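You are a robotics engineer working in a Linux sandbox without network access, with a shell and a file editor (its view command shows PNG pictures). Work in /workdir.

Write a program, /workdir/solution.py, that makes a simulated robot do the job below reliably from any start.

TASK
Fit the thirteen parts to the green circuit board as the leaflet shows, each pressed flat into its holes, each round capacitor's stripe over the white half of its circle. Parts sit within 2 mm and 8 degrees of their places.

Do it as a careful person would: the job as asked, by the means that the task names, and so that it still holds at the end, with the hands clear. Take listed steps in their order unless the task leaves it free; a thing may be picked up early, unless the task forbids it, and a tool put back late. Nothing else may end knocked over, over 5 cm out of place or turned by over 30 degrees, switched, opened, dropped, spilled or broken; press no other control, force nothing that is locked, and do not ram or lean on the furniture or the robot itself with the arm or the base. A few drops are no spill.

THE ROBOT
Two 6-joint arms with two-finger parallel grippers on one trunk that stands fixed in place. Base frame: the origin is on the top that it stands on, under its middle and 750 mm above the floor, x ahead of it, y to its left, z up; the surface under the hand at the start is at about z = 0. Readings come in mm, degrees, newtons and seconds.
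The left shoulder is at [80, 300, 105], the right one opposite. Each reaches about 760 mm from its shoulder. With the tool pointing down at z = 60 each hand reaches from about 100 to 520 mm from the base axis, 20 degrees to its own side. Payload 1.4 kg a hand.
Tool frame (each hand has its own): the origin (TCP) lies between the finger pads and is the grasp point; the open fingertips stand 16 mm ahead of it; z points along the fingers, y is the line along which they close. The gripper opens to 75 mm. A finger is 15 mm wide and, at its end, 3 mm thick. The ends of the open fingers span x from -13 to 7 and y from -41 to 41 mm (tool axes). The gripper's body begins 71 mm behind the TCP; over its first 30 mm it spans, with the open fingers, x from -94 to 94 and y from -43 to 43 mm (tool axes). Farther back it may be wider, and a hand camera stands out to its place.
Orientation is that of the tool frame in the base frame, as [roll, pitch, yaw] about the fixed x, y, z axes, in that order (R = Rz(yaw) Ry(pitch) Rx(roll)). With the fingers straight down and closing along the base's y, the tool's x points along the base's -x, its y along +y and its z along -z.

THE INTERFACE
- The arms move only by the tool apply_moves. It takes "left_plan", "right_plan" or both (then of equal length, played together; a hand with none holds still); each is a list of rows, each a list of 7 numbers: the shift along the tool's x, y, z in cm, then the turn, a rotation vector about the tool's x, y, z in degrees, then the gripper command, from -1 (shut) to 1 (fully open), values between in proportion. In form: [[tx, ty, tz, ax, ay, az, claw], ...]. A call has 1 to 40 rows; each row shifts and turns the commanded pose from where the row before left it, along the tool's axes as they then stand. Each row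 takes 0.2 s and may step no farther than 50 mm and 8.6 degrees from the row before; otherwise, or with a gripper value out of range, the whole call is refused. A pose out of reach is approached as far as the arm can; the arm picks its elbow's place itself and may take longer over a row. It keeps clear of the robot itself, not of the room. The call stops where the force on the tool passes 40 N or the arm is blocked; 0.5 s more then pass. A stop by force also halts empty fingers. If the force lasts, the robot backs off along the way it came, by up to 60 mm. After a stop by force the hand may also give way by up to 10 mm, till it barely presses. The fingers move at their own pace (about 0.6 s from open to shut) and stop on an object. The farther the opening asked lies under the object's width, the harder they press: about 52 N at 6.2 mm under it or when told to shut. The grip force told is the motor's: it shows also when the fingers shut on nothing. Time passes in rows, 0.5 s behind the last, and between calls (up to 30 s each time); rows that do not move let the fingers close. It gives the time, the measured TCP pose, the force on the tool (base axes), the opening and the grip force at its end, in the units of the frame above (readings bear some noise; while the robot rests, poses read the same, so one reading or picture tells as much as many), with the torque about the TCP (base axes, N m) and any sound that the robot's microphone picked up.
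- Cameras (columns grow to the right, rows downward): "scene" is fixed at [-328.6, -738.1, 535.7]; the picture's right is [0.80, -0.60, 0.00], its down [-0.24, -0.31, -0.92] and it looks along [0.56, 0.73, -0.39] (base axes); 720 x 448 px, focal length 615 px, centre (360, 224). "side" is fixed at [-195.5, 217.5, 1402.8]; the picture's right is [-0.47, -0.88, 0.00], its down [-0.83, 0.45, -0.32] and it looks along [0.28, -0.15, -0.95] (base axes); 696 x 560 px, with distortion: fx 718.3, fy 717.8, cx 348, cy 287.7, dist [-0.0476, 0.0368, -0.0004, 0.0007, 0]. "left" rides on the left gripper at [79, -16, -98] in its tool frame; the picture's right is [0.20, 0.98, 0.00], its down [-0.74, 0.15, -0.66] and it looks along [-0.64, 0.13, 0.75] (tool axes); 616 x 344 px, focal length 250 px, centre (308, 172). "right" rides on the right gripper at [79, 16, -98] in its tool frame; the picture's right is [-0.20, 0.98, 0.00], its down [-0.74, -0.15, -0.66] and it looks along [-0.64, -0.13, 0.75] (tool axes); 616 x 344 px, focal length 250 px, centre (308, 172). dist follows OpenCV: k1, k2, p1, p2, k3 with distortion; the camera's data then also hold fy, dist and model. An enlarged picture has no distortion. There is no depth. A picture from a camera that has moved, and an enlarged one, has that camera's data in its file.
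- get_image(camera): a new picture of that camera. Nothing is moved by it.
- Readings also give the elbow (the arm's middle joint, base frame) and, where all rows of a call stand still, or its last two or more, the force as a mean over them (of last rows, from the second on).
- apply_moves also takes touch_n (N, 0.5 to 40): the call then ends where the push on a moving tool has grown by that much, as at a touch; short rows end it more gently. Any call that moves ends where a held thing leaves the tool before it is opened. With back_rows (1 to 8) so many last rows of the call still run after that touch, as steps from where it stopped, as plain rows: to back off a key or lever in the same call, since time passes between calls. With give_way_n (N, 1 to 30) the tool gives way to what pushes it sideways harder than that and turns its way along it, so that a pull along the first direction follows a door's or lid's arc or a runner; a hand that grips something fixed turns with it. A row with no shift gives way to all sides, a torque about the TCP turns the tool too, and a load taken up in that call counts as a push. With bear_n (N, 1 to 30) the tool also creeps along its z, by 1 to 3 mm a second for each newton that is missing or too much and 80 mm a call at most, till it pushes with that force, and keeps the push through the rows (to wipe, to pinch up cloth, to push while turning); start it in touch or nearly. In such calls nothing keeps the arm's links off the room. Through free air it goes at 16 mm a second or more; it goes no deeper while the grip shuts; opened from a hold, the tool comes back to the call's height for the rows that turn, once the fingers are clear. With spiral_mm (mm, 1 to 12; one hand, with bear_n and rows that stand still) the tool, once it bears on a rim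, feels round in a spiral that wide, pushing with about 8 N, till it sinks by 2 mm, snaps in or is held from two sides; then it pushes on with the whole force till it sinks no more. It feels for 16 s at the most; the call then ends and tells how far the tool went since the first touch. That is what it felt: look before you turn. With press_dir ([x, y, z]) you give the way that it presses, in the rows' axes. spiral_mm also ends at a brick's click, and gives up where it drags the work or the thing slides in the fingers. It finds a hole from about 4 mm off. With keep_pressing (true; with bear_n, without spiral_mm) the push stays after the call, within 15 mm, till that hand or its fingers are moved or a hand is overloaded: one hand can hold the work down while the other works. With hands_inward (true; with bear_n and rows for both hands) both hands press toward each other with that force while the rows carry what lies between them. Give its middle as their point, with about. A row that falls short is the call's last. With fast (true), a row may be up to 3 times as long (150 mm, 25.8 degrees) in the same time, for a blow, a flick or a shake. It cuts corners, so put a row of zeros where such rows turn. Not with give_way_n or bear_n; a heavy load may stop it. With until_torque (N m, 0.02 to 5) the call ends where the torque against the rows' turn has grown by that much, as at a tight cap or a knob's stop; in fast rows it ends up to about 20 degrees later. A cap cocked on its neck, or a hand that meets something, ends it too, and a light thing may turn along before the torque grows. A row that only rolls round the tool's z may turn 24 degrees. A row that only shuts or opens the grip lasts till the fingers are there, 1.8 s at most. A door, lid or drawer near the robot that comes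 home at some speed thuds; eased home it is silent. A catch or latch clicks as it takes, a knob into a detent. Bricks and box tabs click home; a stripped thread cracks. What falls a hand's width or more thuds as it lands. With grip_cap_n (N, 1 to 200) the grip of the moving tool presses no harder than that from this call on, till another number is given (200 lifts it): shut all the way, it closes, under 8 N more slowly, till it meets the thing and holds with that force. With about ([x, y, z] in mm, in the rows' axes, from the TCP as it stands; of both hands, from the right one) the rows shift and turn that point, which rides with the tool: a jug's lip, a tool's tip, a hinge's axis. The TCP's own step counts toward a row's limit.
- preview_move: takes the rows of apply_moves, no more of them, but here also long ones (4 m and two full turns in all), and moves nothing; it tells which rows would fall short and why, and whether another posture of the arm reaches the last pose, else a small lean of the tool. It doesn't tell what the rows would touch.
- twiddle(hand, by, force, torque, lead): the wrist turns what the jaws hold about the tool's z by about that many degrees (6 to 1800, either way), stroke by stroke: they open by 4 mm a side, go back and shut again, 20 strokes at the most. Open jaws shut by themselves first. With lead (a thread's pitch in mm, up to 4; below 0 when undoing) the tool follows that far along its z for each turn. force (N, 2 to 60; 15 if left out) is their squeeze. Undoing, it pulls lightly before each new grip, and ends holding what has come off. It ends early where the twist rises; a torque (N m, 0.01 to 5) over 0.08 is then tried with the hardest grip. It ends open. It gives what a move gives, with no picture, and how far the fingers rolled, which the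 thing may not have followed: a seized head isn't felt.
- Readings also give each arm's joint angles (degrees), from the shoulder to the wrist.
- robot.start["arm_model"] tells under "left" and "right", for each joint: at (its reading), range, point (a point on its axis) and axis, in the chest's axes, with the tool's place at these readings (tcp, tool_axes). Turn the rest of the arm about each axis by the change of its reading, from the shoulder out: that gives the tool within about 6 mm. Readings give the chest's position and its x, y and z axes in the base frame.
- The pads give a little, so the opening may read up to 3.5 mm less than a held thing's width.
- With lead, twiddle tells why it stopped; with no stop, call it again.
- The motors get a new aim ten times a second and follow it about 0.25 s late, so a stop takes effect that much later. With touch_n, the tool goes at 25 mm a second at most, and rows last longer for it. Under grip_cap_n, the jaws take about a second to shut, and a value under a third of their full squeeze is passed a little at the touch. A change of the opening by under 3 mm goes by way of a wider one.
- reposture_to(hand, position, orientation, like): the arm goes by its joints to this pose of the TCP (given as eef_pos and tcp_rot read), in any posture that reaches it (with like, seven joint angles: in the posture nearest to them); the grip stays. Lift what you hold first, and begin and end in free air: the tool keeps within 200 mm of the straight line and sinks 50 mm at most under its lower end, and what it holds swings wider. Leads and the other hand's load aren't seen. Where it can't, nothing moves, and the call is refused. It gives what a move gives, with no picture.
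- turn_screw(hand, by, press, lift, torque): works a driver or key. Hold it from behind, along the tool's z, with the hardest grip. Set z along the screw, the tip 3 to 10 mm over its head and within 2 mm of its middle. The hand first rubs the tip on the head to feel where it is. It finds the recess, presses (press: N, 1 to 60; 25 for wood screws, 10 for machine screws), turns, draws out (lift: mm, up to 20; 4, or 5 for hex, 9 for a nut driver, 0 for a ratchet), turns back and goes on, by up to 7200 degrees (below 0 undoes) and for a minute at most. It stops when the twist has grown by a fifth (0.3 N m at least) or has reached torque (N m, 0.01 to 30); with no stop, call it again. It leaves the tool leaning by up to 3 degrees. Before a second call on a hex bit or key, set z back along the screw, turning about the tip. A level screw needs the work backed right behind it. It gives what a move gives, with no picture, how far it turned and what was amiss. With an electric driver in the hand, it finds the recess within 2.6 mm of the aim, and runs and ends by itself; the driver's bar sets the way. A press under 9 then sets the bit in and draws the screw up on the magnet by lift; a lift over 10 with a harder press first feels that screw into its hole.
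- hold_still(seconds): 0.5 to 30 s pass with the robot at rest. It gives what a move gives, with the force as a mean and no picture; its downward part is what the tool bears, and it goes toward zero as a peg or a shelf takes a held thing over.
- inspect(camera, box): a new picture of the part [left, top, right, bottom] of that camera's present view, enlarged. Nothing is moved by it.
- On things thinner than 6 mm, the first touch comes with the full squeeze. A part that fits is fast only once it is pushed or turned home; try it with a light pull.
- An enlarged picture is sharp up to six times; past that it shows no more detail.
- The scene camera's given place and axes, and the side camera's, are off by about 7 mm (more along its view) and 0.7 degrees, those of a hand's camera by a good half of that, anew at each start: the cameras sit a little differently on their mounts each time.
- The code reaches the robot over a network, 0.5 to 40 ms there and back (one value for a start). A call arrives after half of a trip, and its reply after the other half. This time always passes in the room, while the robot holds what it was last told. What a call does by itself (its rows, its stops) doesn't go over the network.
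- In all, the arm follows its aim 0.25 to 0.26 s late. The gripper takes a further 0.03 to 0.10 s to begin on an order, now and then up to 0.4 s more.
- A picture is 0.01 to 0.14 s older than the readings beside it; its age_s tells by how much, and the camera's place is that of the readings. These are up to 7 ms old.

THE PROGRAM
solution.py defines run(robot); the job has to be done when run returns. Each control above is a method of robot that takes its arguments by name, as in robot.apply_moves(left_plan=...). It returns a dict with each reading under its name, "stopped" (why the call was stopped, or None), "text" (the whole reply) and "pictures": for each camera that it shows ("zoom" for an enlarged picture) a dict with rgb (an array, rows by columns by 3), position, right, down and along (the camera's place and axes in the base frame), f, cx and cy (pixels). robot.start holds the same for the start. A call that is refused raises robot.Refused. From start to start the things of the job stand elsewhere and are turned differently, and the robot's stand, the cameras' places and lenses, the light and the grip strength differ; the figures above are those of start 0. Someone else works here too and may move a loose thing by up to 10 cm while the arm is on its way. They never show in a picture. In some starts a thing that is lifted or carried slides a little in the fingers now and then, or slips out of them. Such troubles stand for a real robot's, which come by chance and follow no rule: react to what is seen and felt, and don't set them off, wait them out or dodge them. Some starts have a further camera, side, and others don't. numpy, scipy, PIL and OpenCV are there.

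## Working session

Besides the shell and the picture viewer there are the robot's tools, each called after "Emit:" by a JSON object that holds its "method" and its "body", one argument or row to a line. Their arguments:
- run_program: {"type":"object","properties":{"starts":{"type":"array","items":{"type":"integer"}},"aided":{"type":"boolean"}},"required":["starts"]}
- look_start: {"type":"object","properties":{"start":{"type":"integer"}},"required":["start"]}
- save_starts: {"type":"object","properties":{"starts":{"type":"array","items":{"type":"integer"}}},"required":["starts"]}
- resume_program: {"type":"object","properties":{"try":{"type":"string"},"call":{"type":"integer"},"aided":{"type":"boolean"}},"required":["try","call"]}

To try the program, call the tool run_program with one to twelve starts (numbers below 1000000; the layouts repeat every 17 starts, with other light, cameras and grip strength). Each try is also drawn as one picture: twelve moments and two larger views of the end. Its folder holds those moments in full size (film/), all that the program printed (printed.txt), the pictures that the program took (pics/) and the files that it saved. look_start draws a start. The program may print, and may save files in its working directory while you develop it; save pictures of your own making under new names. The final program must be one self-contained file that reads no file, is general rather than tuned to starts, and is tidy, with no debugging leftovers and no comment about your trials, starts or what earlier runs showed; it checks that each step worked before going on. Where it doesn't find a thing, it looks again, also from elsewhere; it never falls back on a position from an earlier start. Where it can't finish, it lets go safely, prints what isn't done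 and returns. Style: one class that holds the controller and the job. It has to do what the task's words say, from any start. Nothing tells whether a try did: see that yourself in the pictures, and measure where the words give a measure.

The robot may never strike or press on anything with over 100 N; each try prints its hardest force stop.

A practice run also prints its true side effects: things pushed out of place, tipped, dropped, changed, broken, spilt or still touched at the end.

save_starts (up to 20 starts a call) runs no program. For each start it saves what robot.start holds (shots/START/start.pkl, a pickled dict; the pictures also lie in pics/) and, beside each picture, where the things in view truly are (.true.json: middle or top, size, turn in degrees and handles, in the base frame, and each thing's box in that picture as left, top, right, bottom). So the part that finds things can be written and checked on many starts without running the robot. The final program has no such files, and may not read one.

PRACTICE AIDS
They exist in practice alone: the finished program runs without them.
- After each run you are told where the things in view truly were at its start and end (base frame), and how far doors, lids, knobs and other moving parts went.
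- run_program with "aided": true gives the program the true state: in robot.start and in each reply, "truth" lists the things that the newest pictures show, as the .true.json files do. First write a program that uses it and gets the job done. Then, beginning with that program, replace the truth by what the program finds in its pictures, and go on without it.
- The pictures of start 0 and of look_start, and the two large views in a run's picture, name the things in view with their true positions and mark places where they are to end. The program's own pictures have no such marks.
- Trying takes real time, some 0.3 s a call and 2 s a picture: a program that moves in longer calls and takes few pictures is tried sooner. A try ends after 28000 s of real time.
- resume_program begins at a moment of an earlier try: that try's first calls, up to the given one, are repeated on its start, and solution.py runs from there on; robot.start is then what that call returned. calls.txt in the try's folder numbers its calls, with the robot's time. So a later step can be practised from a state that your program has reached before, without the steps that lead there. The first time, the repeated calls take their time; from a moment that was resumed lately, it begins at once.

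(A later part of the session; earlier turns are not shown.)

Emit:
{"method": "run_program", "body": {
  "starts": [0],
  "aided": true
}}

```text
start 0: the program ran to its end; ended at 2 s after 11 calls; force stops 0; side effects: none; picture: runs/003_start0/film.png
truly, at the start (base frame, mm): black mains inlet middle [102.0, 91.0, 8.0], turned -80.0 degrees; yellow film capacitor middle [99.0, 155.0, 5.0], turned -158.0 degrees; blue varistor middle [369.0, -25.0, 4.0], turned -114.0 degrees; mains choke middle [331.0, 337.0, 14.0], turned -103.0 degrees; large black capacitor middle [173.0, 55.0, 18.0], turned -27.0 degrees; silver heat sink middle [112.0, 9.0, 7.0], turned 173.0 degrees; yellow transformer middle [338.0, 73.0, 21.0], turned 179.0 degrees; black heat sink middle [177.0, -85.0, 7.0], turned 135.0 degrees; green terminal block middle [201.0, -139.0, 8.0], turned 62.0 degrees; copper rod coil middle [345.0, -215.0, 7.0], turned -133.0 degrees; small green capacitor middle [374.0, -186.0, 6.0], turned -131.0 degrees; small green capacitor middle [412.0, -289.0, 6.0], turned 53.0 degrees; small green capacitor middle [421.0, -360.0, 6.0], turned 65.0 degrees; small spares box middle [445.0, 299.0, 51.0], turned -91.0 degrees; small spares box middle [448.0, 235.0, 51.0], turned -90.0 degrees; small spares box middle [451.0, 363.0, 51.0], turned -92.0 degrees
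truly, at the end (base frame, mm): black mains inlet middle [102.0, 91.0, 8.0], turned -80.0 degrees; yellow film capacitor middle [99.0, 155.0, 5.0], turned -158.0 degrees; blue varistor middle [369.0, -25.0, 4.0], turned -114.0 degrees; mains choke middle [331.0, 337.0, 14.0], turned -103.0 degrees; large black capacitor middle [173.0, 55.0, 18.0], turned -27.0 degrees; silver heat sink middle [112.0, 9.0, 7.0], turned 173.0 degrees; yellow transformer middle [338.0, 73.0, 21.0], turned 179.0 degrees; black heat sink middle [177.0, -85.0, 7.0], turned 135.0 degrees; green terminal block middle [201.0, -139.0, 8.0], turned 62.0 degrees; copper rod coil middle [345.0, -215.0, 7.0], turned -133.0 degrees; small green capacitor middle [374.0, -186.0, 6.0], turned -131.0 degrees; small green capacitor middle [412.0, -289.0, 6.0], turned 53.0 degrees; small green capacitor middle [421.0, -360.0, 6.0], turned 65.0 degrees; small spares box middle [445.0, 299.0, 51.0], turned -91.0 degrees; small spares box middle [448.0, 235.0, 51.0], turned -90.0 degrees; small spares box middle [451.0, 363.0, 51.0], turned -92.0 degrees
eft hand would fall short': 'row 1 (row 1: joint 4 at its end (1 is at the shoulder); short by 499.0 mm and 0.0 degrees; no clear posture reaches the last pose from here)', 'truth': [{'name': 'black mains inlet', 'centre': [102.0, 91.0, 8.0], 'size': [16.0, 24.0, 20.0], 'yaw': -80.0, 'tilt': 19, 'foot_top_z': [-4.0, 19.0]}, {'name': 'yellow film capacitor', 'centre': [99.0, 155.0, 5.0], 'size': [10.0, 26.0, 24.0], 'yaw': -158.0, 'tilt': 90, 'foot_top_z': [0.0, 10.0]}, {'name': 'blue varistor', 'centre': [369.0, -25.0, 4.0], 'size': [8.0, 18.0, 24.0], 'yaw': -114.0, 'tilt': 90, 'foot_top_z': [0.0, 8.0]}, {'name': 'mains choke', 'centre': [331.0, 337.0, 14.0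], 'size': [24.0, 18.0, 28.0], 'yaw': -103.0, 'tilt': 0, 'foot_top_z': [0.0, 28.0]}, {'name': 'large black capacitor', 'centre': [173.0, 55.0, 18.0], 'size': [25.0, 25.0, 37.0], 'yaw': -27.0, 'tilt': 0, 'foot_top_z': [0.0, 37.0]}, {'name': 'silver heat sink', 'centre': [112.0, 9.0, 7.0], 'size': [36.0, 14.0, 37.0], 'yaw': 173.0, 'tilt': 90, 'foot_top_z': [0.0, 14.0]}, {'name': 'yellow transformer', 'centre': [338.0, 73.0, 21.0], 'size': [36.0, 38.0, 34.0], 'yaw': 179.0, 'tilt': 17, 'foot_top_z': [-1.0, 43.0]}, {'name': 'black heat sink', 'centre': [177.0, -85.0, 7.0], 'size': [36.0, 14.0, 37.0], 'yaw': 135.0, 'tilt': 90, 'foot_top_z': [0.0, 14.0]}, {'name': 'green terminal block', 'centre': [201.0, -139.0, 8.0], 'size': [12.0, 16.0, 20.0], 'yaw': 62.0, 'tilt': 27, 'foot_top_z': [-4.0, 21.0]}, {'name': 'copper rod coil', 'centre': [345.0, -215.0, 7.0], 'size': [13.0, 13.0, 26.0], 'yaw': -133.0, 'tilt': 90, 'foot_top_z': [0.0, 13.0]}, {'name': 'small green capacitor', 'centre': [374.0, -186.0, 6.0], 'size': [13.0, 13.0, 30.0], 'yaw': -131.0, 'tilt': 90, 'foot_top_z': [0.0, 13.0]}, {'name': 'small green capacitor', 'centre': [412.0, -289.0, 6.0], 'size': [13.0, 13.0, 30.0], 'yaw': 53.0, 'tilt': 90, 'foot_top_z': [0.0, 13.0]}, {'name': 'small green capacitor', 'centre': [421.0, -360.0, 6.0], 'size': [13.0, 13.0, 30.0], 'yaw': 65.0, 'tilt': 90, 'foot_top_z': [0.0, 13.0]}, {'name': 'small spares box', 'centre': [445.0, 299.0, 51.0], 'size': [58.0, 86.0, 34.0], 'yaw': -91.0, 'tilt': 0, 'foot_top_z': [34.0, 68.0]}, {'name': 'small spares box', 'centre': [448.0, 235.0, 51.0], 'size': [58.0, 86.0, 34.0], 'yaw': -90.0, 'tilt': 0, 'foot_top_z': [34.0, 68.0]}, {'name': 'small spares box', 'centre': [451.0, 363.0, 51.0], 'size': [58.0, 86.0, 34.0], 'yaw': -92.0, 'tilt': 0, 'foot_top_z':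 [34.0, 68.0]}], 'pictures': {}}
```

```bash
cd /workdir; ls -R runs/003_start0; cut -c1-900 runs/003_start0/printed.txt; cat runs/003_start0/calls.txt | cut -c1-300
```

```text
runs/003_start0:
calls.txt
film
film.png
pics
printed.txt
solution.py

runs/003_start0/film:
00_0s.png
01_0s.png
02_0s.png
03_0s.png
04_0s.png
05_0s.png
06_2s.png
07_2s.png
08_2s.png
09_2s.png
10_2s.png
11_2s.png

runs/003_start0/pics:
000_left.json
000_left.png
000_right.json
000_right.png
000_scene.json
000_scene.png
000_side.json
000_side.png
001_zoom.json
001_zoom.png
002_zoom.json
002_zoom.png
003_zoom.json
003_zoom.png
004_zoom.json
004_zoom.png
005_zoom.json
005_zoom.png
006_zoom.json
006_zoom.png
007_zoom.json
007_zoom.png
008_zoom.json
008_zoom.png
010_left.json
010_left.png
dict_keys(['stopped', 'text', 'time_s', 'left_eef_pos', 'left_tcp_rot', 'left_wrist_force', 'left_torque', 'left_gripper_width', 'left_gripper_force', 'left_joint angles', 'left_elbow', 'right_eef_pos', 'right_tcp_rot', 'right_wrist_force', 'right_torque', 'right_gripper_width', 'right_gripper_force', 'right_joint angles', 'right_elbow', 'chest position', 'chest axes', 'truth', 'pictures', 'arm_model'])
[{'name': 'black mains inlet', 'centre': [102.0, 91.0, 8.0], 'size': [16.0, 24.0, 20.0], 'yaw': -80.0, 'tilt': 19, 'foot_top_z': [-4.0, 19.0]}, {'name': 'yellow film capacitor', 'centre': [99.0, 155.0, 5.0], 'size': [10.0, 26.0, 24.0], 'yaw': -158.0, 'tilt': 90, 'foot_top_z': [0.0, 10.0]}, {'name': 'blue varistor', 'centre': [369.0, -25.0, 4.0], 'size': [8.0, 18.0, 24.0], 'yaw': -114.0, 'tilt': 90, 'foot_top_z': [0.0, 8.0]}, {'name': 'mains choke', 'centre': [331.0, 337.0, 14.0], 'size': [24.0, 18.0, 28.0], 'yaw': -103.0, 'tilt': 0, 'foot_top_z': [0.0, 28.0]}, {'name': 'large black capacitor', 'centre': [173.0, 55.0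, 18.0], 'size': [25.0, 25.0, 37.0], 'yaw': -27.0, 'tilt': 0, 'foot_top_z': [0.0, 37.0]}, {'name': 'silver heat sink', 'centre': [112.0, 9.0, 7.0], 'size': [36.0, 14.0, 37.0], 'yaw': 173.0, 'tilt': 90, 'foot_top_z': [0.0, 14.0]}, {'name': 'yellow transformer', 'centre': [338.0
['Refused', 'start']
2.59 times; it has an f, cx and cy of its own {'zoom': ((562, 696, 3), {'position': array([-195.5,  217.5, 1402.8]), 'right': array([-0.4724, -0.8814,  0.    ]), 'down': array([-0.8343,  0.4471, -0.3225]), 'along': array([ 0.2842, -0.1523, -0.9466]), 'f': 1859.7, 'cx': 499.7, 'cy': 659.6, 'age_s': 0.085})}
5.30 times; it has an f, cx and cy of its own {'zoom': ((562, 696, 3), {'position': array([-195.5,  217.5, 1402.8]), 'right': array([-0.4724, -0.8814,  0.    ]), 'down': array([-0.8343,  0.4471, -0.3225]), 'along': array([ 0.2842, -0.1523, -0.9466]), 'f': 3808.5, 'cx': 950.0, 'cy': 947.7, 'age_s': 0.078})}
5.56 times; it has an f, cx and cy of its own {'zoom': ((562, 696, 3), {'position': array([-195.5,  217.5, 1402.8]), 'right': array([-0.4724, -0.8814,  0.    ]), 'down': array([-0.8343,  0.4471, -0.3225]), 'along': array([ 0.2842, -0.1523, -0.9466]), 'f': 3990.2, 'cx': 448.9, 'cy': 1384.3, 'age_s': 0.051})}
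5.78 times; it has an f, cx and cy of its own {'zoom': ((562, 696, 3), {'position': array([-195.5,  217.5, 1402.8]), 'right': array([-0.4724, -0.8814,  0.    ]), 'down': array([-0.8343,  0.4471, -0.3225]), 'along': array([ 0.2842, -0.1523, -0.9466]), 'f': 4150.5, 'cx': 770.8, 'cy': 731.3, 'age_s': 0.101})}
6.31 times; it has an f, cx and cy of its own {'zoom': ((562, 696, 3), {'position': array([-195.5,  217.5, 1402.8]), 'right': array([-0.4724, -0.8814,  0.    ]), 'down': array([-0.8343,  0.4471, -0.3225]), 'along': array([ 0.2842, -0.1523, -0.9466]), 'f': 4532.4, 'cx': 303.8, 'cy': 1088.7, 'age_s': 0.084})}
5.10 times; it has an f, cx and cy of its own {'zoom': ((562, 696, 3), {'position': array([-195.5,  217.5, 1402.8]), 'right': array([-0.4724, -0.8814,  0.    ]), 'down': array([-0.8343,  0.4471, -0.3225]), 'along': array([ 0.2842, -0.1523, -0.9466]), 'f': 3664.7, 'cx': 261.1, 'cy': 473.5, 'age_s': 0.067})}
4.31 times; it has an f, cx and cy of its own {'zoom': ((562, 696, 3), {'position': array([-195.5,  217.5, 1402.8]), 'right': array([-0.4724, -0.8814,  0.    ]), 'down': array([-0.8343,  0.4471, -0.3225]), 'along': array([ 0.2842, -0.1523, -0.9466]), 'f': 3094.4, 'cx': 728.1, 'cy': 206.0, 'age_s': 0.107})}
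5.79 times; it has an f, cx and cy of its own {'zoom': ((562, 696, 3), {'position': array([-195.5,  217.5, 1402.8]), 'right': array([-0.4724, -0.8814,  0.    ]), 'down': array([-0.8343,  0.4471, -0.3225]), 'along': array([ 0.2842, -0.1523, -0.9466]), 'f': 4159.1, 'cx': 452.7, 'cy': -51.7, 'age_s': 0.09})}
time_s: 1.5
left_eef_pos: [399.2, 293.7, 151.5]
left_tcp_rot: [-179.1, 0.6, -179.5]
left_wrist_force: [-3.6, -0.5, -1.3]
left_torque: [0.02, -0.03, 0.0]
left_gripper_width: 75.0
left_gripper_force: 0.0
left_joint angles: [0.5, 25.4, 0.0, 67.2, 86.8, 89.2, 1.1]
left_elbow: [193.0, 299.1, 343.1]
left hand out of reach, approached as far as the arm can: row 3 (row 3: joint 4 at its end (1 is at the shoulder); short by 4.0 mm and 0.0 degrees)
right_eef_pos: [397.2, -293.4, 124.7]
right_tcp_rot: [179.1, -0.7, 179.4]
right_wrist_force: [0.0, 0.2, 0.0]
right_torque: [-0.06, -0.02, -0.01]
right_gripper_width: 75.0
right_gripper_force: 0.1
right_joint angles: [0.5, 25.2, 0.0, 73.9, 81.5, 89.1, 1.1]
right_elbow: [192.1, -298.8, 343.8]
left joints allow a turn about the tool's z of: [120.0, -120.0]
chest position: [0.0, -0.1, 105.1]
chest axes: [[1.0, 0.0, 0.0], [0.0, 1.0, 0.0], [0.0, 0.0, 1.0]] dict_keys(['stopped', 'text', 'time_s', 'left_eef_pos', 'left_tcp_rot', 'left_wrist_force', 'left_torque', 'left_gripper_width', 'left_gripper_force', 'left_joint angles', 'left_elbow', 'left hand out of reach, approached as far as the arm can', 'right_eef_pos', 'right_tcp_rot', 'right_wrist_force', 'right_torque', 'right_gripper_width', 'right_gripper_force', 'right_joint angles', 'right_elbow', "left joints allow a turn about the tool's z of", 'chest position', 'chest axes', 'truth', 'pictures']) dict_keys([])
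[{'name': 'black mains inlet', 'centre': [102.0, 91.0, 8.0], 'size': [16.0, 24.0, 20.0], 'yaw': -80.0, 'tilt': 19, 'foot_top_z': [-4.0, 19.0]}, {'name': 'yellow film capacitor', 'centre': [99.0, 155.0, 5.0], 'size': [10.0, 26.0, 24.0], 'yaw': -158.0, 'tilt': 90, 'foot_top_z': [0.0, 10.0]}, {'name': 'blue varistor', 'centre': [369.0, -25.0, 4.0], 'size': [8.0, 18.0, 24.0], 'yaw': -114.0, 'tilt': 90, 'foot_top_z': [0.0, 8.0]}, {'name': 'mains choke', 'centre': [331.0, 337.0, 14.0], 'size': [24.0, 18.0, 28.0], 'yaw': -103.0, 'tilt': 0, 'foot_top_z': [0.0, 28.0]}, {'name': 'large black capacitor', 'centre': [173.0, 55.0, 18.0], 'size': [25.0, 25.0, 37.0], 'yaw': -27.0, 'tilt': 0, 'foot_top_z': [0.0, 37.0]}, {'name': 'silver heat sink', 'centre': [112.0, 9.0, 7.0], 'size': [36.0, 14.0, 37.0], 'yaw': 173.0, 'tilt': 90, 'foot_top_z': [0.0, 14.0]}, {'name': 'yellow transformer', 'centre': [338.0
taken dict_keys(['stopped', 'text', 'taken', 'truth', 'pictures']) dict_keys(['left'])
{'stopped': None, 'text': 'left hand would fall short: row 1 (row 1: joint 4 at its end (1 is at the shoulder); short by 499.0 mm and 0.0 degrees; no clear posture reaches the last pose from here)', 'left hand would fall short': 'row 1 (row 1: joint 4 at its end (1 is at the shoulder); short by 499.0 mm and 0.0 degrees; no clear posture reaches the last pose from here)', 'truth': [{'name': 'black mains inlet', 'centre': [102.0, 91.0, 8.0], 'size': [16.0, 24.0, 20.0], 'yaw': -80.0, 'tilt': 19, 'foot_top_z': [-4.0, 19.0]}, {'name': 'yellow film capacitor', 'centre': [99.0, 155.0, 5.0], 'size': [10.0, 26.0, 24.0], 'yaw': -158.0, 'tilt': 90, 'foot_top_z': [0.0, 10.0]}, {'name': 'blue varistor', 'centre': [369.0, -25.0, 4.0], 'size': [8.0, 18.0, 24.0], 'yaw': -114.0, 'tilt': 90, 'foot_top_z': [0.0, 8.0]}, {'name':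 'mains choke', 'centre': [331.0, 337.0, 14.0], 'size': [24.0, 18.0, 28.0], 'yaw
1 0.1 s inspect
2 0.1 s inspect
3 0.1 s inspect
4 0.2 s inspect
5 0.2 s inspect
6 0.3 s inspect
7 0.3 s inspect
8 0.4 s inspect
9 1.5 s apply_moves
10 1.6 s get_image
11 1.6 s preview_move
```

View /workdir/runs/003_start0/film.png

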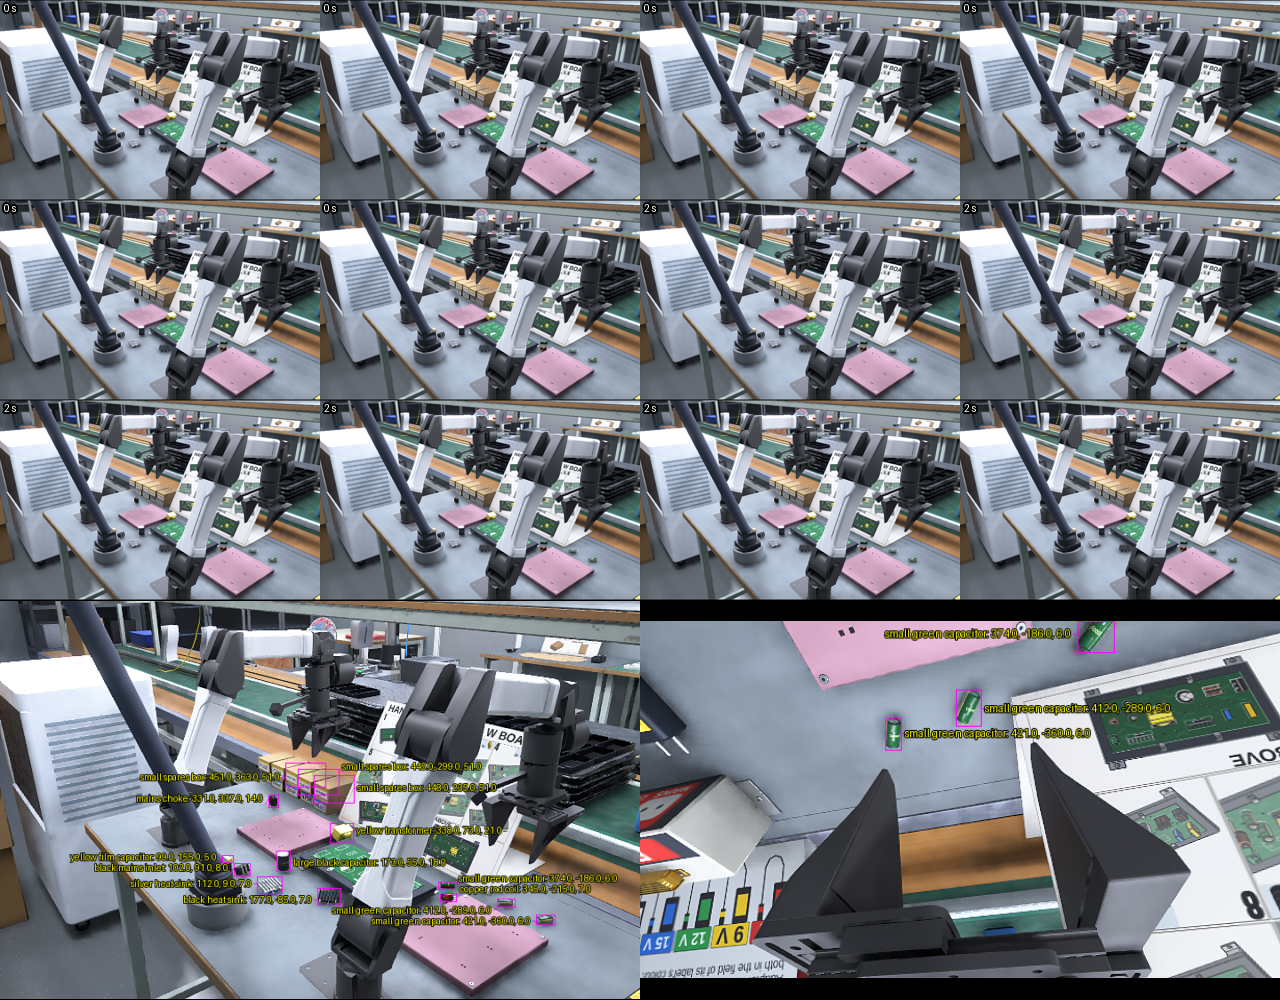

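```bash
cd /workdir; cat > mont.py <<'EOF'
import sys,cv2,numpy as np
def mont(files,out,cols=2,w=None):
    ims=[cv2.imread(f) if isinstance(f,str) else f for f in files]
    if w: ims=[cv2.resize(i,(w,int(i.shape[0]*w/i.shape[1])),interpolation=cv2.INTER_AREA if i.shape[1]>w else cv2.INTER_CUBIC) for i in ims]
    H=max(i.shape[0] for i in ims);W=max(i.shape[1] for i in ims)
    rows=(len(ims)+cols-1)//cols
    o=np.zeros((rows*H,cols*W,3),np.uint8)
    for k,i in enumerate(ims):
        o[k//cols*H:k//cols*H+i.shape[0],k%cols*W:k%cols*W+i.shape[1]]=i
        if isinstance(files[k],str): cv2.putText(o,files[k].split('/')[-1][:-4],(k%cols*W+3,k//cols*H+14),0,0.5,(0,255,255),1)
    cv2.imwrite(out,o)
if __name__=='__main__':
    mont(sys.argv[4:],sys.argv[1],int(sys.argv[2]),int(sys.argv[3]) or None)
EOF
python3 mont.py tmp/a.png 2 0 runs/003_start0/pics/00[2-5]_zoom.png; python3 mont.py tmp/b.png 2 0 runs/003_start0/pics/00[1678]_zoom.png
```

```text
(no output)
```

View /workdir/tmp/a.png

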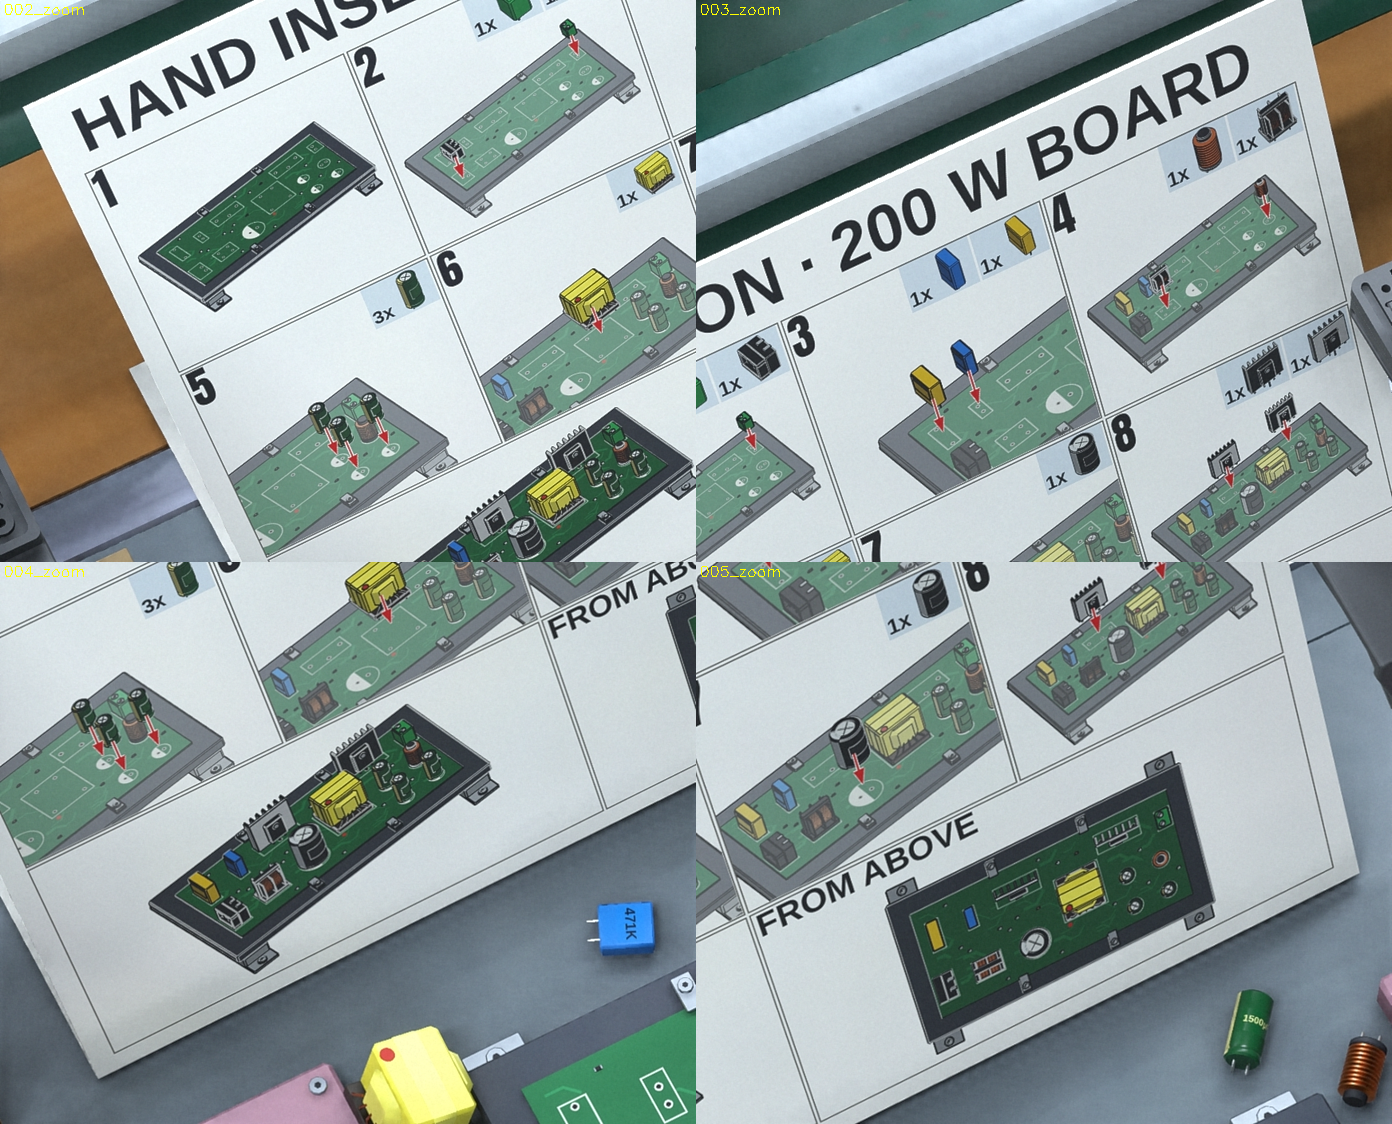

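View /workdir/tmp/b.png

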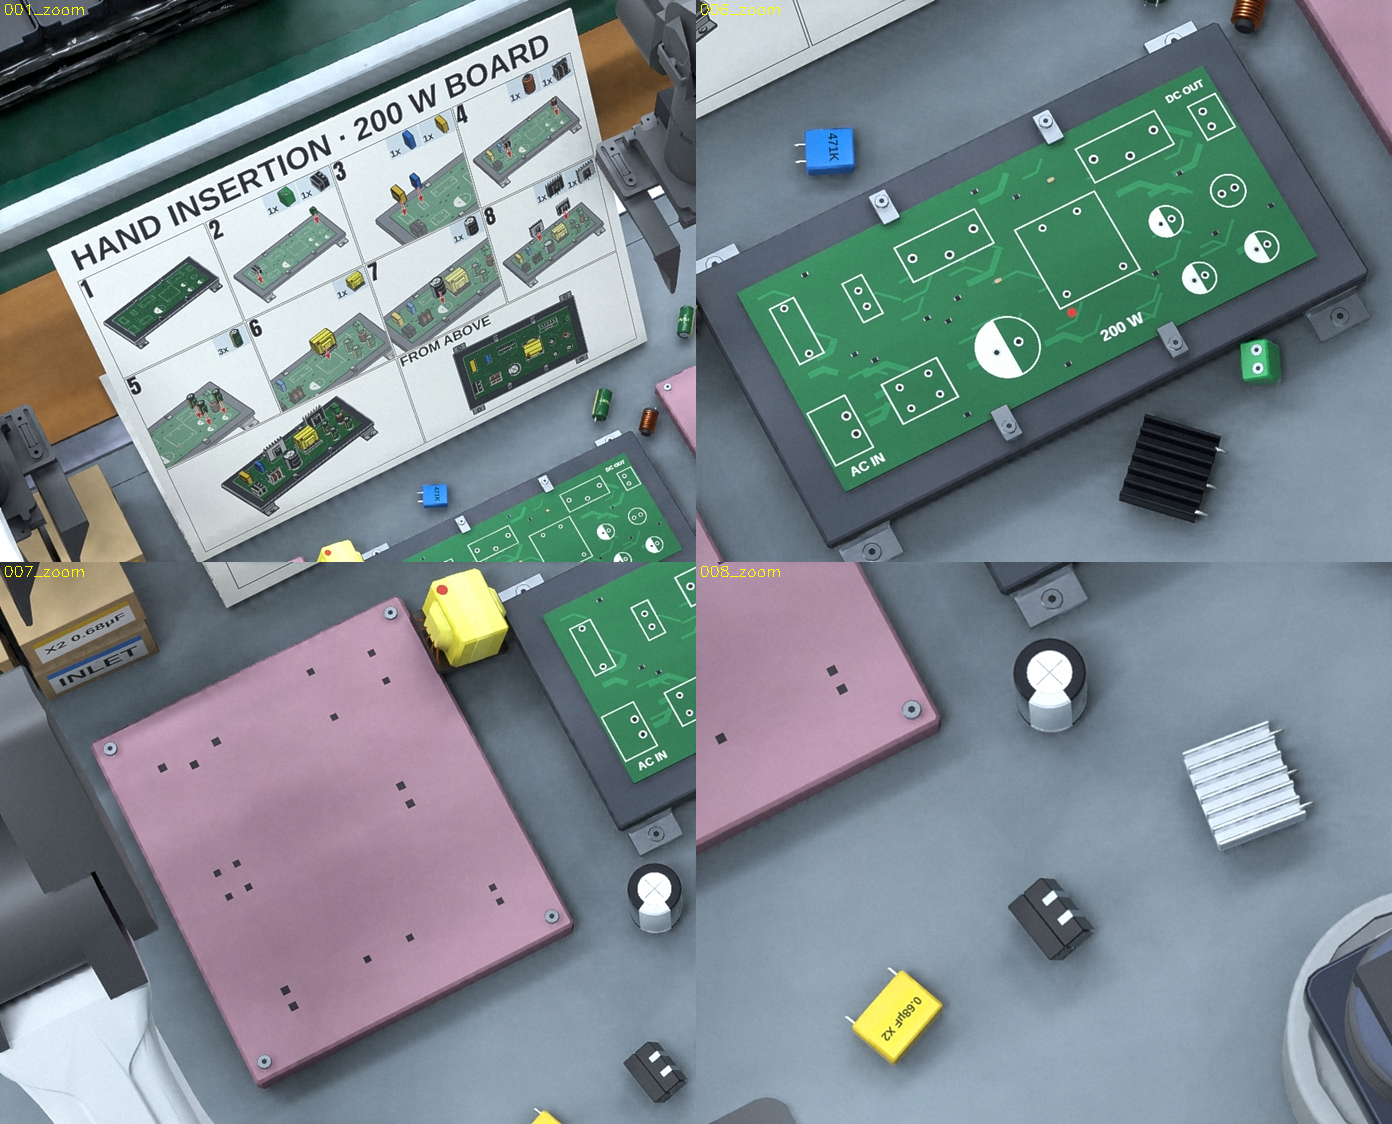

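```bash
cd /workdir; cat > kin.py <<'EOF'
import numpy as np
from scipy.spatial.transform import Rotation as Ro
def T_(R=None,p=None):
    T=np.eye(4)
    if R is not None: T[:3,:3]=R
    if p is not None: T[:3,3]=p
    return T
def rv(v): return Ro.from_rotvec(np.asarray(v,float),degrees=True).as_matrix()
def rlog(R): return Ro.from_matrix(R).as_rotvec(degrees=True)
def pose(r,h): return T_(Ro.from_euler('xyz',r[h+'_tcp_rot'],degrees=True).as_matrix(),r[h+'_eef_pos'])
def inv(T): return T_(T[:3,:3].T,-T[:3,:3].T@T[:3,3])
J=[0,1,3,4,5,6]
class Arm:
    def __init__(s,start,h):
        m=start['arm_model'][h]; c=np.array(start['chest position'])
        s.q0=np.array(m['at'])[J]; s.lim=np.array(m['range'])[J]
        s.p=np.array(m['point'])[J]+c; s.a=np.array(m['axis'])[J]; s.a/=np.linalg.norm(s.a,axis=1)[:,None]
        s.T0=T_(Ro.from_matrix(np.array(m['tool_axes']).T).as_matrix(),np.array(m['tcp'])+c)
    def chain(s,q):
        T=np.eye(4);P=[];A=[]
        for i in range(6):
            P.append(T[:3,:3]@s.p[i]+T[:3,3]);A.append(T[:3,:3]@s.a[i])
            R=rv(s.a[i]*(q[i]-s.q0[i]));T=T@T_(R,s.p[i]-R@s.p[i])
        return T@s.T0,np.array(P),np.array(A)
    def fk(s,q): return s.chain(q)[0]
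    def ik(s,T,q=None):
        q=np.array(s.q0 if q is None else q,float)
        for it in range(60):
            F,P,A=s.chain(q)
            e=np.r_[T[:3,3]-F[:3,3],np.radians(rlog(T[:3,:3]@F[:3,:3].T))*150]
            if np.linalg.norm(e)<0.02: return q
            Jm=np.vstack([np.cross(A,F[:3,3]-P).T,A.T*150])
            d=np.degrees(np.linalg.solve(Jm.T@Jm+np.eye(6)*20,Jm.T@e))
            d*=min(1,20/np.abs(d).max())
            q=np.clip(q+d,s.lim[:,0],s.lim[:,1])
        return None
def down(yaw=0,tilt=0,az=0):
    """tool down, camera toward -x at yaw 0; then fingers lean by tilt toward azimuth az"""
    R=rv([0,0,yaw])@np.diag([-1.,1,-1])
    a=np.radians(az)
    return rv(np.array([np.sin(a),-np.cos(a),0])*tilt)@R
EOF
python3 - <<'EOF'
import pickle,numpy as np
from kin import *
np.set_printoptions(precision=1,suppress=True,linewidth=200)
s=pickle.load(open('shots/0/start.pkl','rb'))
for h in ['left','right']:
    A=Arm(s,h)
    F,P,Ax=A.chain([0,0,90,0,90,0]); print(F);print(P);print(np.round(Ax,3))
A=Arm(s,'left')
for z in [0,30,60,100,150,200]:
    print(z,[ (r,None if (q:=A.ik(T_(down(),[60+r,300,z]))) is None else np.round(q[1:4]).astype(int).tolist()) for r in range(60,560,40)])
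EOF
```

```text
[[  0.   -0.    1.  565.3]
 [ -0.    1.    0.  300. ]
 [ -1.   -0.    0.  385.2]
 [  0.    0.    0.    1. ]]
[[ 60.  299.9  64.2]
 [ 80.  299.9 105.1]
 [ 80.  299.8 369.2]
 [325.  299.8 429.2]
 [399.  299.9 468.7]
 [434.3 299.9 429.1]]
[[ 0.  0. -1.]
 [-0.  1.  0.]
 [-0.  1.  0.]
 [-0.  1.  0.]
 [-0. -0.  1.]
 [-1. -0.  0.]]
[[   0.     0.     1.   565.2]
 [  -0.     1.    -0.  -300.1]
 [  -1.    -0.     0.   385.1]
 [   0.     0.     0.     1. ]]
[[  60.  -300.1   64.2]
 [  80.  -300.1  105.1]
 [  79.9 -300.1  369.1]
 [ 325.  -300.1  429.1]
 [ 398.9 -300.2  468.6]
 [ 434.2 -300.1  429.1]]
[[ 0.  0.  1.]
 [ 0.  1.  0.]
 [ 0.  1. -0.]
 [ 0.  1. -0.]
 [ 0. -0. -1.]
 [ 1. -0.  0.]]
0 [(60, [-36, 158, 58]), (100, [-23, 152, 51]), (140, [-12, 145, 47]), (180, [-3, 137, 46]), (220, [6, 128, 46]), (260, [14, 119, 48]), (300, [22, 108, 50]), (340, [30, 96, 54]), (380, [38, 83, 59]), (420, [48, 66, 67]), (460, [61, 40, 78]), (500, None), (540, None)]
30 [(60, [-39, 152, 67]), (100, [-27, 147, 60]), (140, [-16, 140, 56]), (180, [-6, 133, 54]), (220, [3, 124, 53]), (260, [11, 115, 54]), (300, [19, 104, 57]), (340, [27, 92, 60]), (380, [36, 78, 65]), (420, [47, 61, 73]), (460, [63, 30, 87]), (500, None), (540, None)]
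60 [(60, [-40, 145, 74]), (100, [-28, 141, 68]), (140, [-18, 135, 63]), (180, [-9, 128, 61]), (220, [0, 119, 60]), (260, [9, 110, 61]), (300, [17, 100, 63]), (340, [26, 88, 67]), (380, [35, 73, 72]), (420, [47, 54, 79]), (460, None), (500, None), (540, None)]
100 [(60, [-39, 136, 83]), (100, [-29, 132, 77]), (140, [-19, 126, 73]), (180, [-10, 120, 71]), (220, [-1, 112, 70]), (260, [7, 103, 70]), (300, [16, 92, 72]), (340, [25, 80, 75]), (380, [35, 64, 81]), (420, None), (460, None), (500, None), (540, None)]
150 [(60, None), (100, None), (140, [-19, 115, 84]), (180, [-10, 108, 82]), (220, [-2, 101, 81]), (260, [7, 91, 82]), (300, [16, 80, 83]), (340, [26, 67, 87]), (380, None), (420, None), (460, None), (500, None), (540, None)]
200 [(60, None), (100, None), (140, None), (180, None), (220, None), (260, None), (300, None), (340, None), (380, None), (420, None), (460, None), (500, None), (540, None)]
```

```bash
cd /workdir; cat > solution.py <<'EOF'
import numpy as np, time, sys, os, pickle
sys.path.insert(0,'/workdir')
print(os.getcwd(),os.cpu_count())
from kin import *
np.set_printoptions(precision=1,suppress=True,linewidth=200)
class C:
    def __init__(s,robot):
        s.r=robot;s.last=robot.start;s.log=[]
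        s.cmd={h:pose(robot.start,h) for h in('left','right')};s.g={'left':1,'right':1}
    def go(s,h,T,g=None,step=25,ang=7,**k):
        if g is not None:s.g[h]=g
        A=s.cmd[h];d=T[:3,3]-A[:3,3];w=rlog(A[:3,:3].T@T[:3,:3])
        n=max(1,int(np.ceil(max(np.linalg.norm(d)/step,np.linalg.norm(w)/ang))))
        rows=[];R=A[:3,:3]
        for i in range(n):
            rows.append([*(R.T@d/n/10),*(w/n),s.g[h]]);R=R@rv(w/n)
        t=time.time()
        s.last=s.r.apply_moves(**{h+'_plan':[[float(x) for x in r] for r in rows]},**k);s.cmd[h]=T.copy()
        M=pose(s.last,h)
        print(h,'cmd',T[:3,3],'err',M[:3,3]-T[:3,3],rlog(M[:3,:3]@T[:3,:3].T),'q',s.last[h+'_joint angles'],'F',s.last[h+'_wrist_force'],s.last['stopped'],[k for k in s.last if 'reach' in k],'%.2f'%(time.time()-t))
    def pic(s,cam,box=None):
        t=time.time()
        r=s.r.get_image(camera=cam) if box is None else s.r.inspect(camera=cam,box=box)
        p=list(r['pictures'].values())[0]
        s.log.append(dict(cam=cam,box=box,pic=p,read={k:v for k,v in s.last.items() if k not in('pictures','truth')},cmd={h:v.copy() for h,v in s.cmd.items()}))
        print('pic',len(s.log)-1,cam,box,'%.2f'%(time.time()-t))
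def run(robot):
    c=C(robot)
    c.pic('scene',[520,100,720,330])
    c.pic('scene',[290,50,420,200])
    c.pic('left',[150,50,470,344])
    h='left'
    c.go(h,T_(down(),[300,200,130]))
    for i in range(3): c.go(h,c.cmd[h])
    c.go(h,T_(down(),[290,30,90]))
    c.pic(h);c.pic('scene',[260,100,460,330]);c.pic('side',[230,130,400,300])
    for d in ([1,0,0],[0,1,0],[0,0,1]):
        for sg in [1]*6+[-1]*8:
            T=c.cmd[h].copy();T[:3,3]+=np.array(d)*sg*1.0;c.go(h,T)
    c.go(h,T_(down(-90),[290,30,90]))
    c.pic(h);c.pic('scene',[260,100,460,330]);c.pic('side',[230,130,400,300])
    c.go('right',T_(down(),[300,-250,130]))
    c.go('right',T_(down(30,50,70),[290,-150,150]))
    c.pic('right');c.pic('scene',[260,100,560,330]);c.pic('side',[280,130,500,300]);c.pic(h)
    pickle.dump(c.log,open('log.pkl','wb'))
EOF
```

```text
(no output)
```

Emit:
{"method": "run_program", "body": {
  "starts": [0]
}}

```text
start 0: the program ran to its end; ended at 45 s after 63 calls; force stops 0; side effects: none; picture: runs/004_start0/film.png
truly, at the start (base frame, mm): black mains inlet middle [102.0, 91.0, 8.0], turned -80.0 degrees; yellow film capacitor middle [99.0, 155.0, 5.0], turned -158.0 degrees; blue varistor middle [369.0, -25.0, 4.0], turned -114.0 degrees; mains choke middle [331.0, 337.0, 14.0], turned -103.0 degrees; large black capacitor middle [173.0, 55.0, 18.0], turned -27.0 degrees; silver heat sink middle [112.0, 9.0, 7.0], turned 173.0 degrees; yellow transformer middle [338.0, 73.0, 21.0], turned 179.0 degrees; black heat sink middle [177.0, -85.0, 7.0], turned 135.0 degrees; green terminal block middle [201.0, -139.0, 8.0], turned 62.0 degrees; copper rod coil middle [345.0, -215.0, 7.0], turned -133.0 degrees; small green capacitor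 middle [374.0, -186.0, 6.0], turned -131.0 degrees; small green capacitor middle [412.0, -289.0, 6.0], turned 53.0 degrees; small green capacitor middle [421.0, -360.0, 6.0], turned 65.0 degrees; small spares box middle [445.0, 299.0, 51.0], turned -91.0 degrees; small spares box middle [448.0, 235.0, 51.0], turned -90.0 degrees; small spares box middle [451.0, 363.0, 51.0], turned -92.0 degrees
truly, at the end (base frame, mm): black mains inlet middle [102.0, 91.0, 8.0], turned -80.0 degrees; yellow film capacitor middle [99.0, 155.0, 5.0], turned -158.0 degrees; blue varistor middle [369.0, -25.0, 4.0], turned -114.0 degrees; mains choke middle [331.0, 337.0, 14.0], turned -103.0 degrees; large black capacitor middle [173.0, 55.0, 18.0], turned -27.0 degrees; silver heat sink middle [112.0, 9.0, 7.0], turned 173.0 degrees; yellow transformer middle [338.0, 73.0, 21.0], turned 179.0 degrees; black heat sink middle [177.0, -85.0, 7.0], turned 135.0 degrees; green terminal block middle [201.0, -139.0, 8.0], turned 62.0 degrees; copper rod coil middle [345.0, -215.0, 7.0], turned -133.0 degrees; small green capacitor middle [374.0, -186.0, 6.0], turned -131.0 degrees; small green capacitor middle [412.0, -289.0, 6.0], turned 53.0 degrees; small green capacitor middle [421.0, -360.0, 6.0], turned 65.0 degrees; leaflet middle [504.0, -39.0, 133.0], turned -89.0 degrees; small spares box middle [448.0, 235.0, 51.0], turned -90.0 degrees; small spares box middle [445.0, 235.0, 17.0], turned -92.0 degrees
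] F [-1.0, 2.1, -2.2] None [] 0.58
left cmd [288.  28.  92.] err [-2.   3.2 -2.8] [ 0.   1.1 -0.3] q [44.6, 25.2, 0.0, 82.0, 73.6, 89.3, 44.2] F [-1.7, 2.0, -2.5] None [] 0.32
left cmd [288.  28.  93.] err [-1.9  3.1 -3.7] [ 0.   1.  -0.3] q [44.6, 25.2, 0.0, 82.0, 73.6, 89.3, 44.2] F [-2.0, 2.1, -1.0] None [] 0.43
left cmd [288.  28.  94.] err [-1.9  3.  -4.6] [ 0.   1.  -0.3] q [44.6, 25.2, 0.0, 81.9, 73.6, 89.3, 44.2] F [-3.2, 2.4, -1.8] None [] 0.32
left cmd [288.  28.  95.] err [-1.1  2.6 -4.5] [-0.2  0.8 -0.3] q [44.6, 25.2, 0.0, 81.6, 73.6, 89.3, 44.2] F [-1.0, 2.2, -1.8] None [] 0.32
left cmd [288.  28.  96.] err [-0.3  1.3 -4.1] [-0.4  0.6 -0.4] q [44.6, 25.2, 0.0, 81.3, 73.7, 89.3, 44.2] F [-0.9, 2.4, -1.7] None [] 0.32
left cmd [288.  28.  95.] err [-0.4  1.4 -3. ] [-0.3  0.7 -0.4] q [44.6, 25.2, 0.0, 81.3, 73.8, 89.3, 44.2] F [-1.5, 2.3, -1.4] None [] 0.33
left cmd [288.  28.  94.] err [-0.4  1.3 -1.9] [-0.3  0.6 -0.4] q [44.6, 25.2, 0.0, 81.2, 73.7, 89.3, 44.2] F [-1.5, 2.7, -1.4] None [] 0.62
left cmd [288.  28.  93.] err [-0.3  1.1 -0.9] [-0.4  0.6 -0.4] q [44.6, 25.2, 0.0, 81.2, 73.7, 89.3, 44.2] F [-1.6, 1.4, -0.5] None [] 0.33
left cmd [288.  28.  92.] err [-0.2  0.9  0. ] [-0.4  0.6 -0.4] q [44.6, 25.2, 0.0, 81.2, 73.6, 89.3, 44.2] F [0.1, 1.3, -0.4] None [] 0.38
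left cmd [288.  28.  91.] err [-0.1  0.8  1. ] [-0.4  0.5 -0.4] q [44.6, 25.2, 0.0, 81.2, 73.6, 89.3, 44.3] F [-0.7, 0.8, -0.3] None [] 0.48
left cmd [288.  28.  90.] err [0.  1.  2.2] [-0.5  0.5 -0.4] q [44.6, 25.2, 0.0, 81.2, 73.6, 89.3, 44.2] F [0.3, 0.3, -0.1] None [] 0.38
left cmd [288.  28.  89.] err [-0.1  0.9  3.2] [-0.5  0.5 -0.4] q [44.6, 25.2, 0.0, 81.2, 73.6, 89.3, 44.3] F [-0.1, 0.3, 0.0] None [] 0.35
left cmd [288.  28.  88.] err [0.  0.9 4.1] [-0.5  0.5 -0.4] q [44.6, 25.2, 0.0, 81.3, 73.5, 89.3, 44.3] F [0.9, -0.7, 0.8] None [] 0.31
left cmd [290.  30.  90.] err [-0.5 -2.2 -2.6] [-0.   0.6  2.8] q [53.5, 27.4, 0.0, 79.1, 73.9, 89.5, -33.7] F [0.9, -1.7, 0.7] None [] 1.62
pic 6 left None 0.48
pic 7 scene [260, 100, 460, 330] 0.56
pic 8 side [230, 130, 400, 300] 0.68
right cmd [ 300. -250.  130.] err [ 1.3 -1.5  0.5] [0.8 0.8 0.9] q [9.3, 4.4, 0.0, 98.9, 77.4, 89.1, 8.3] F [3.0, -0.2, 2.3] None [] 0.66
right cmd [ 290. -150.  150.] err [ 0.6 -6.  -2.1] [-2.   2.1 -1.9] q [10.2, -18.2, 0.0, 123.4, 45.5, 50.8, -6.7] F [2.0, -0.3, 1.6] None [] 1.03
pic 9 right None 0.97
pic 10 scene [260, 100, 560, 330] 0.52
pic 11 side [280, 130, 500, 300] 0.70
pic 12 left None 0.39
```

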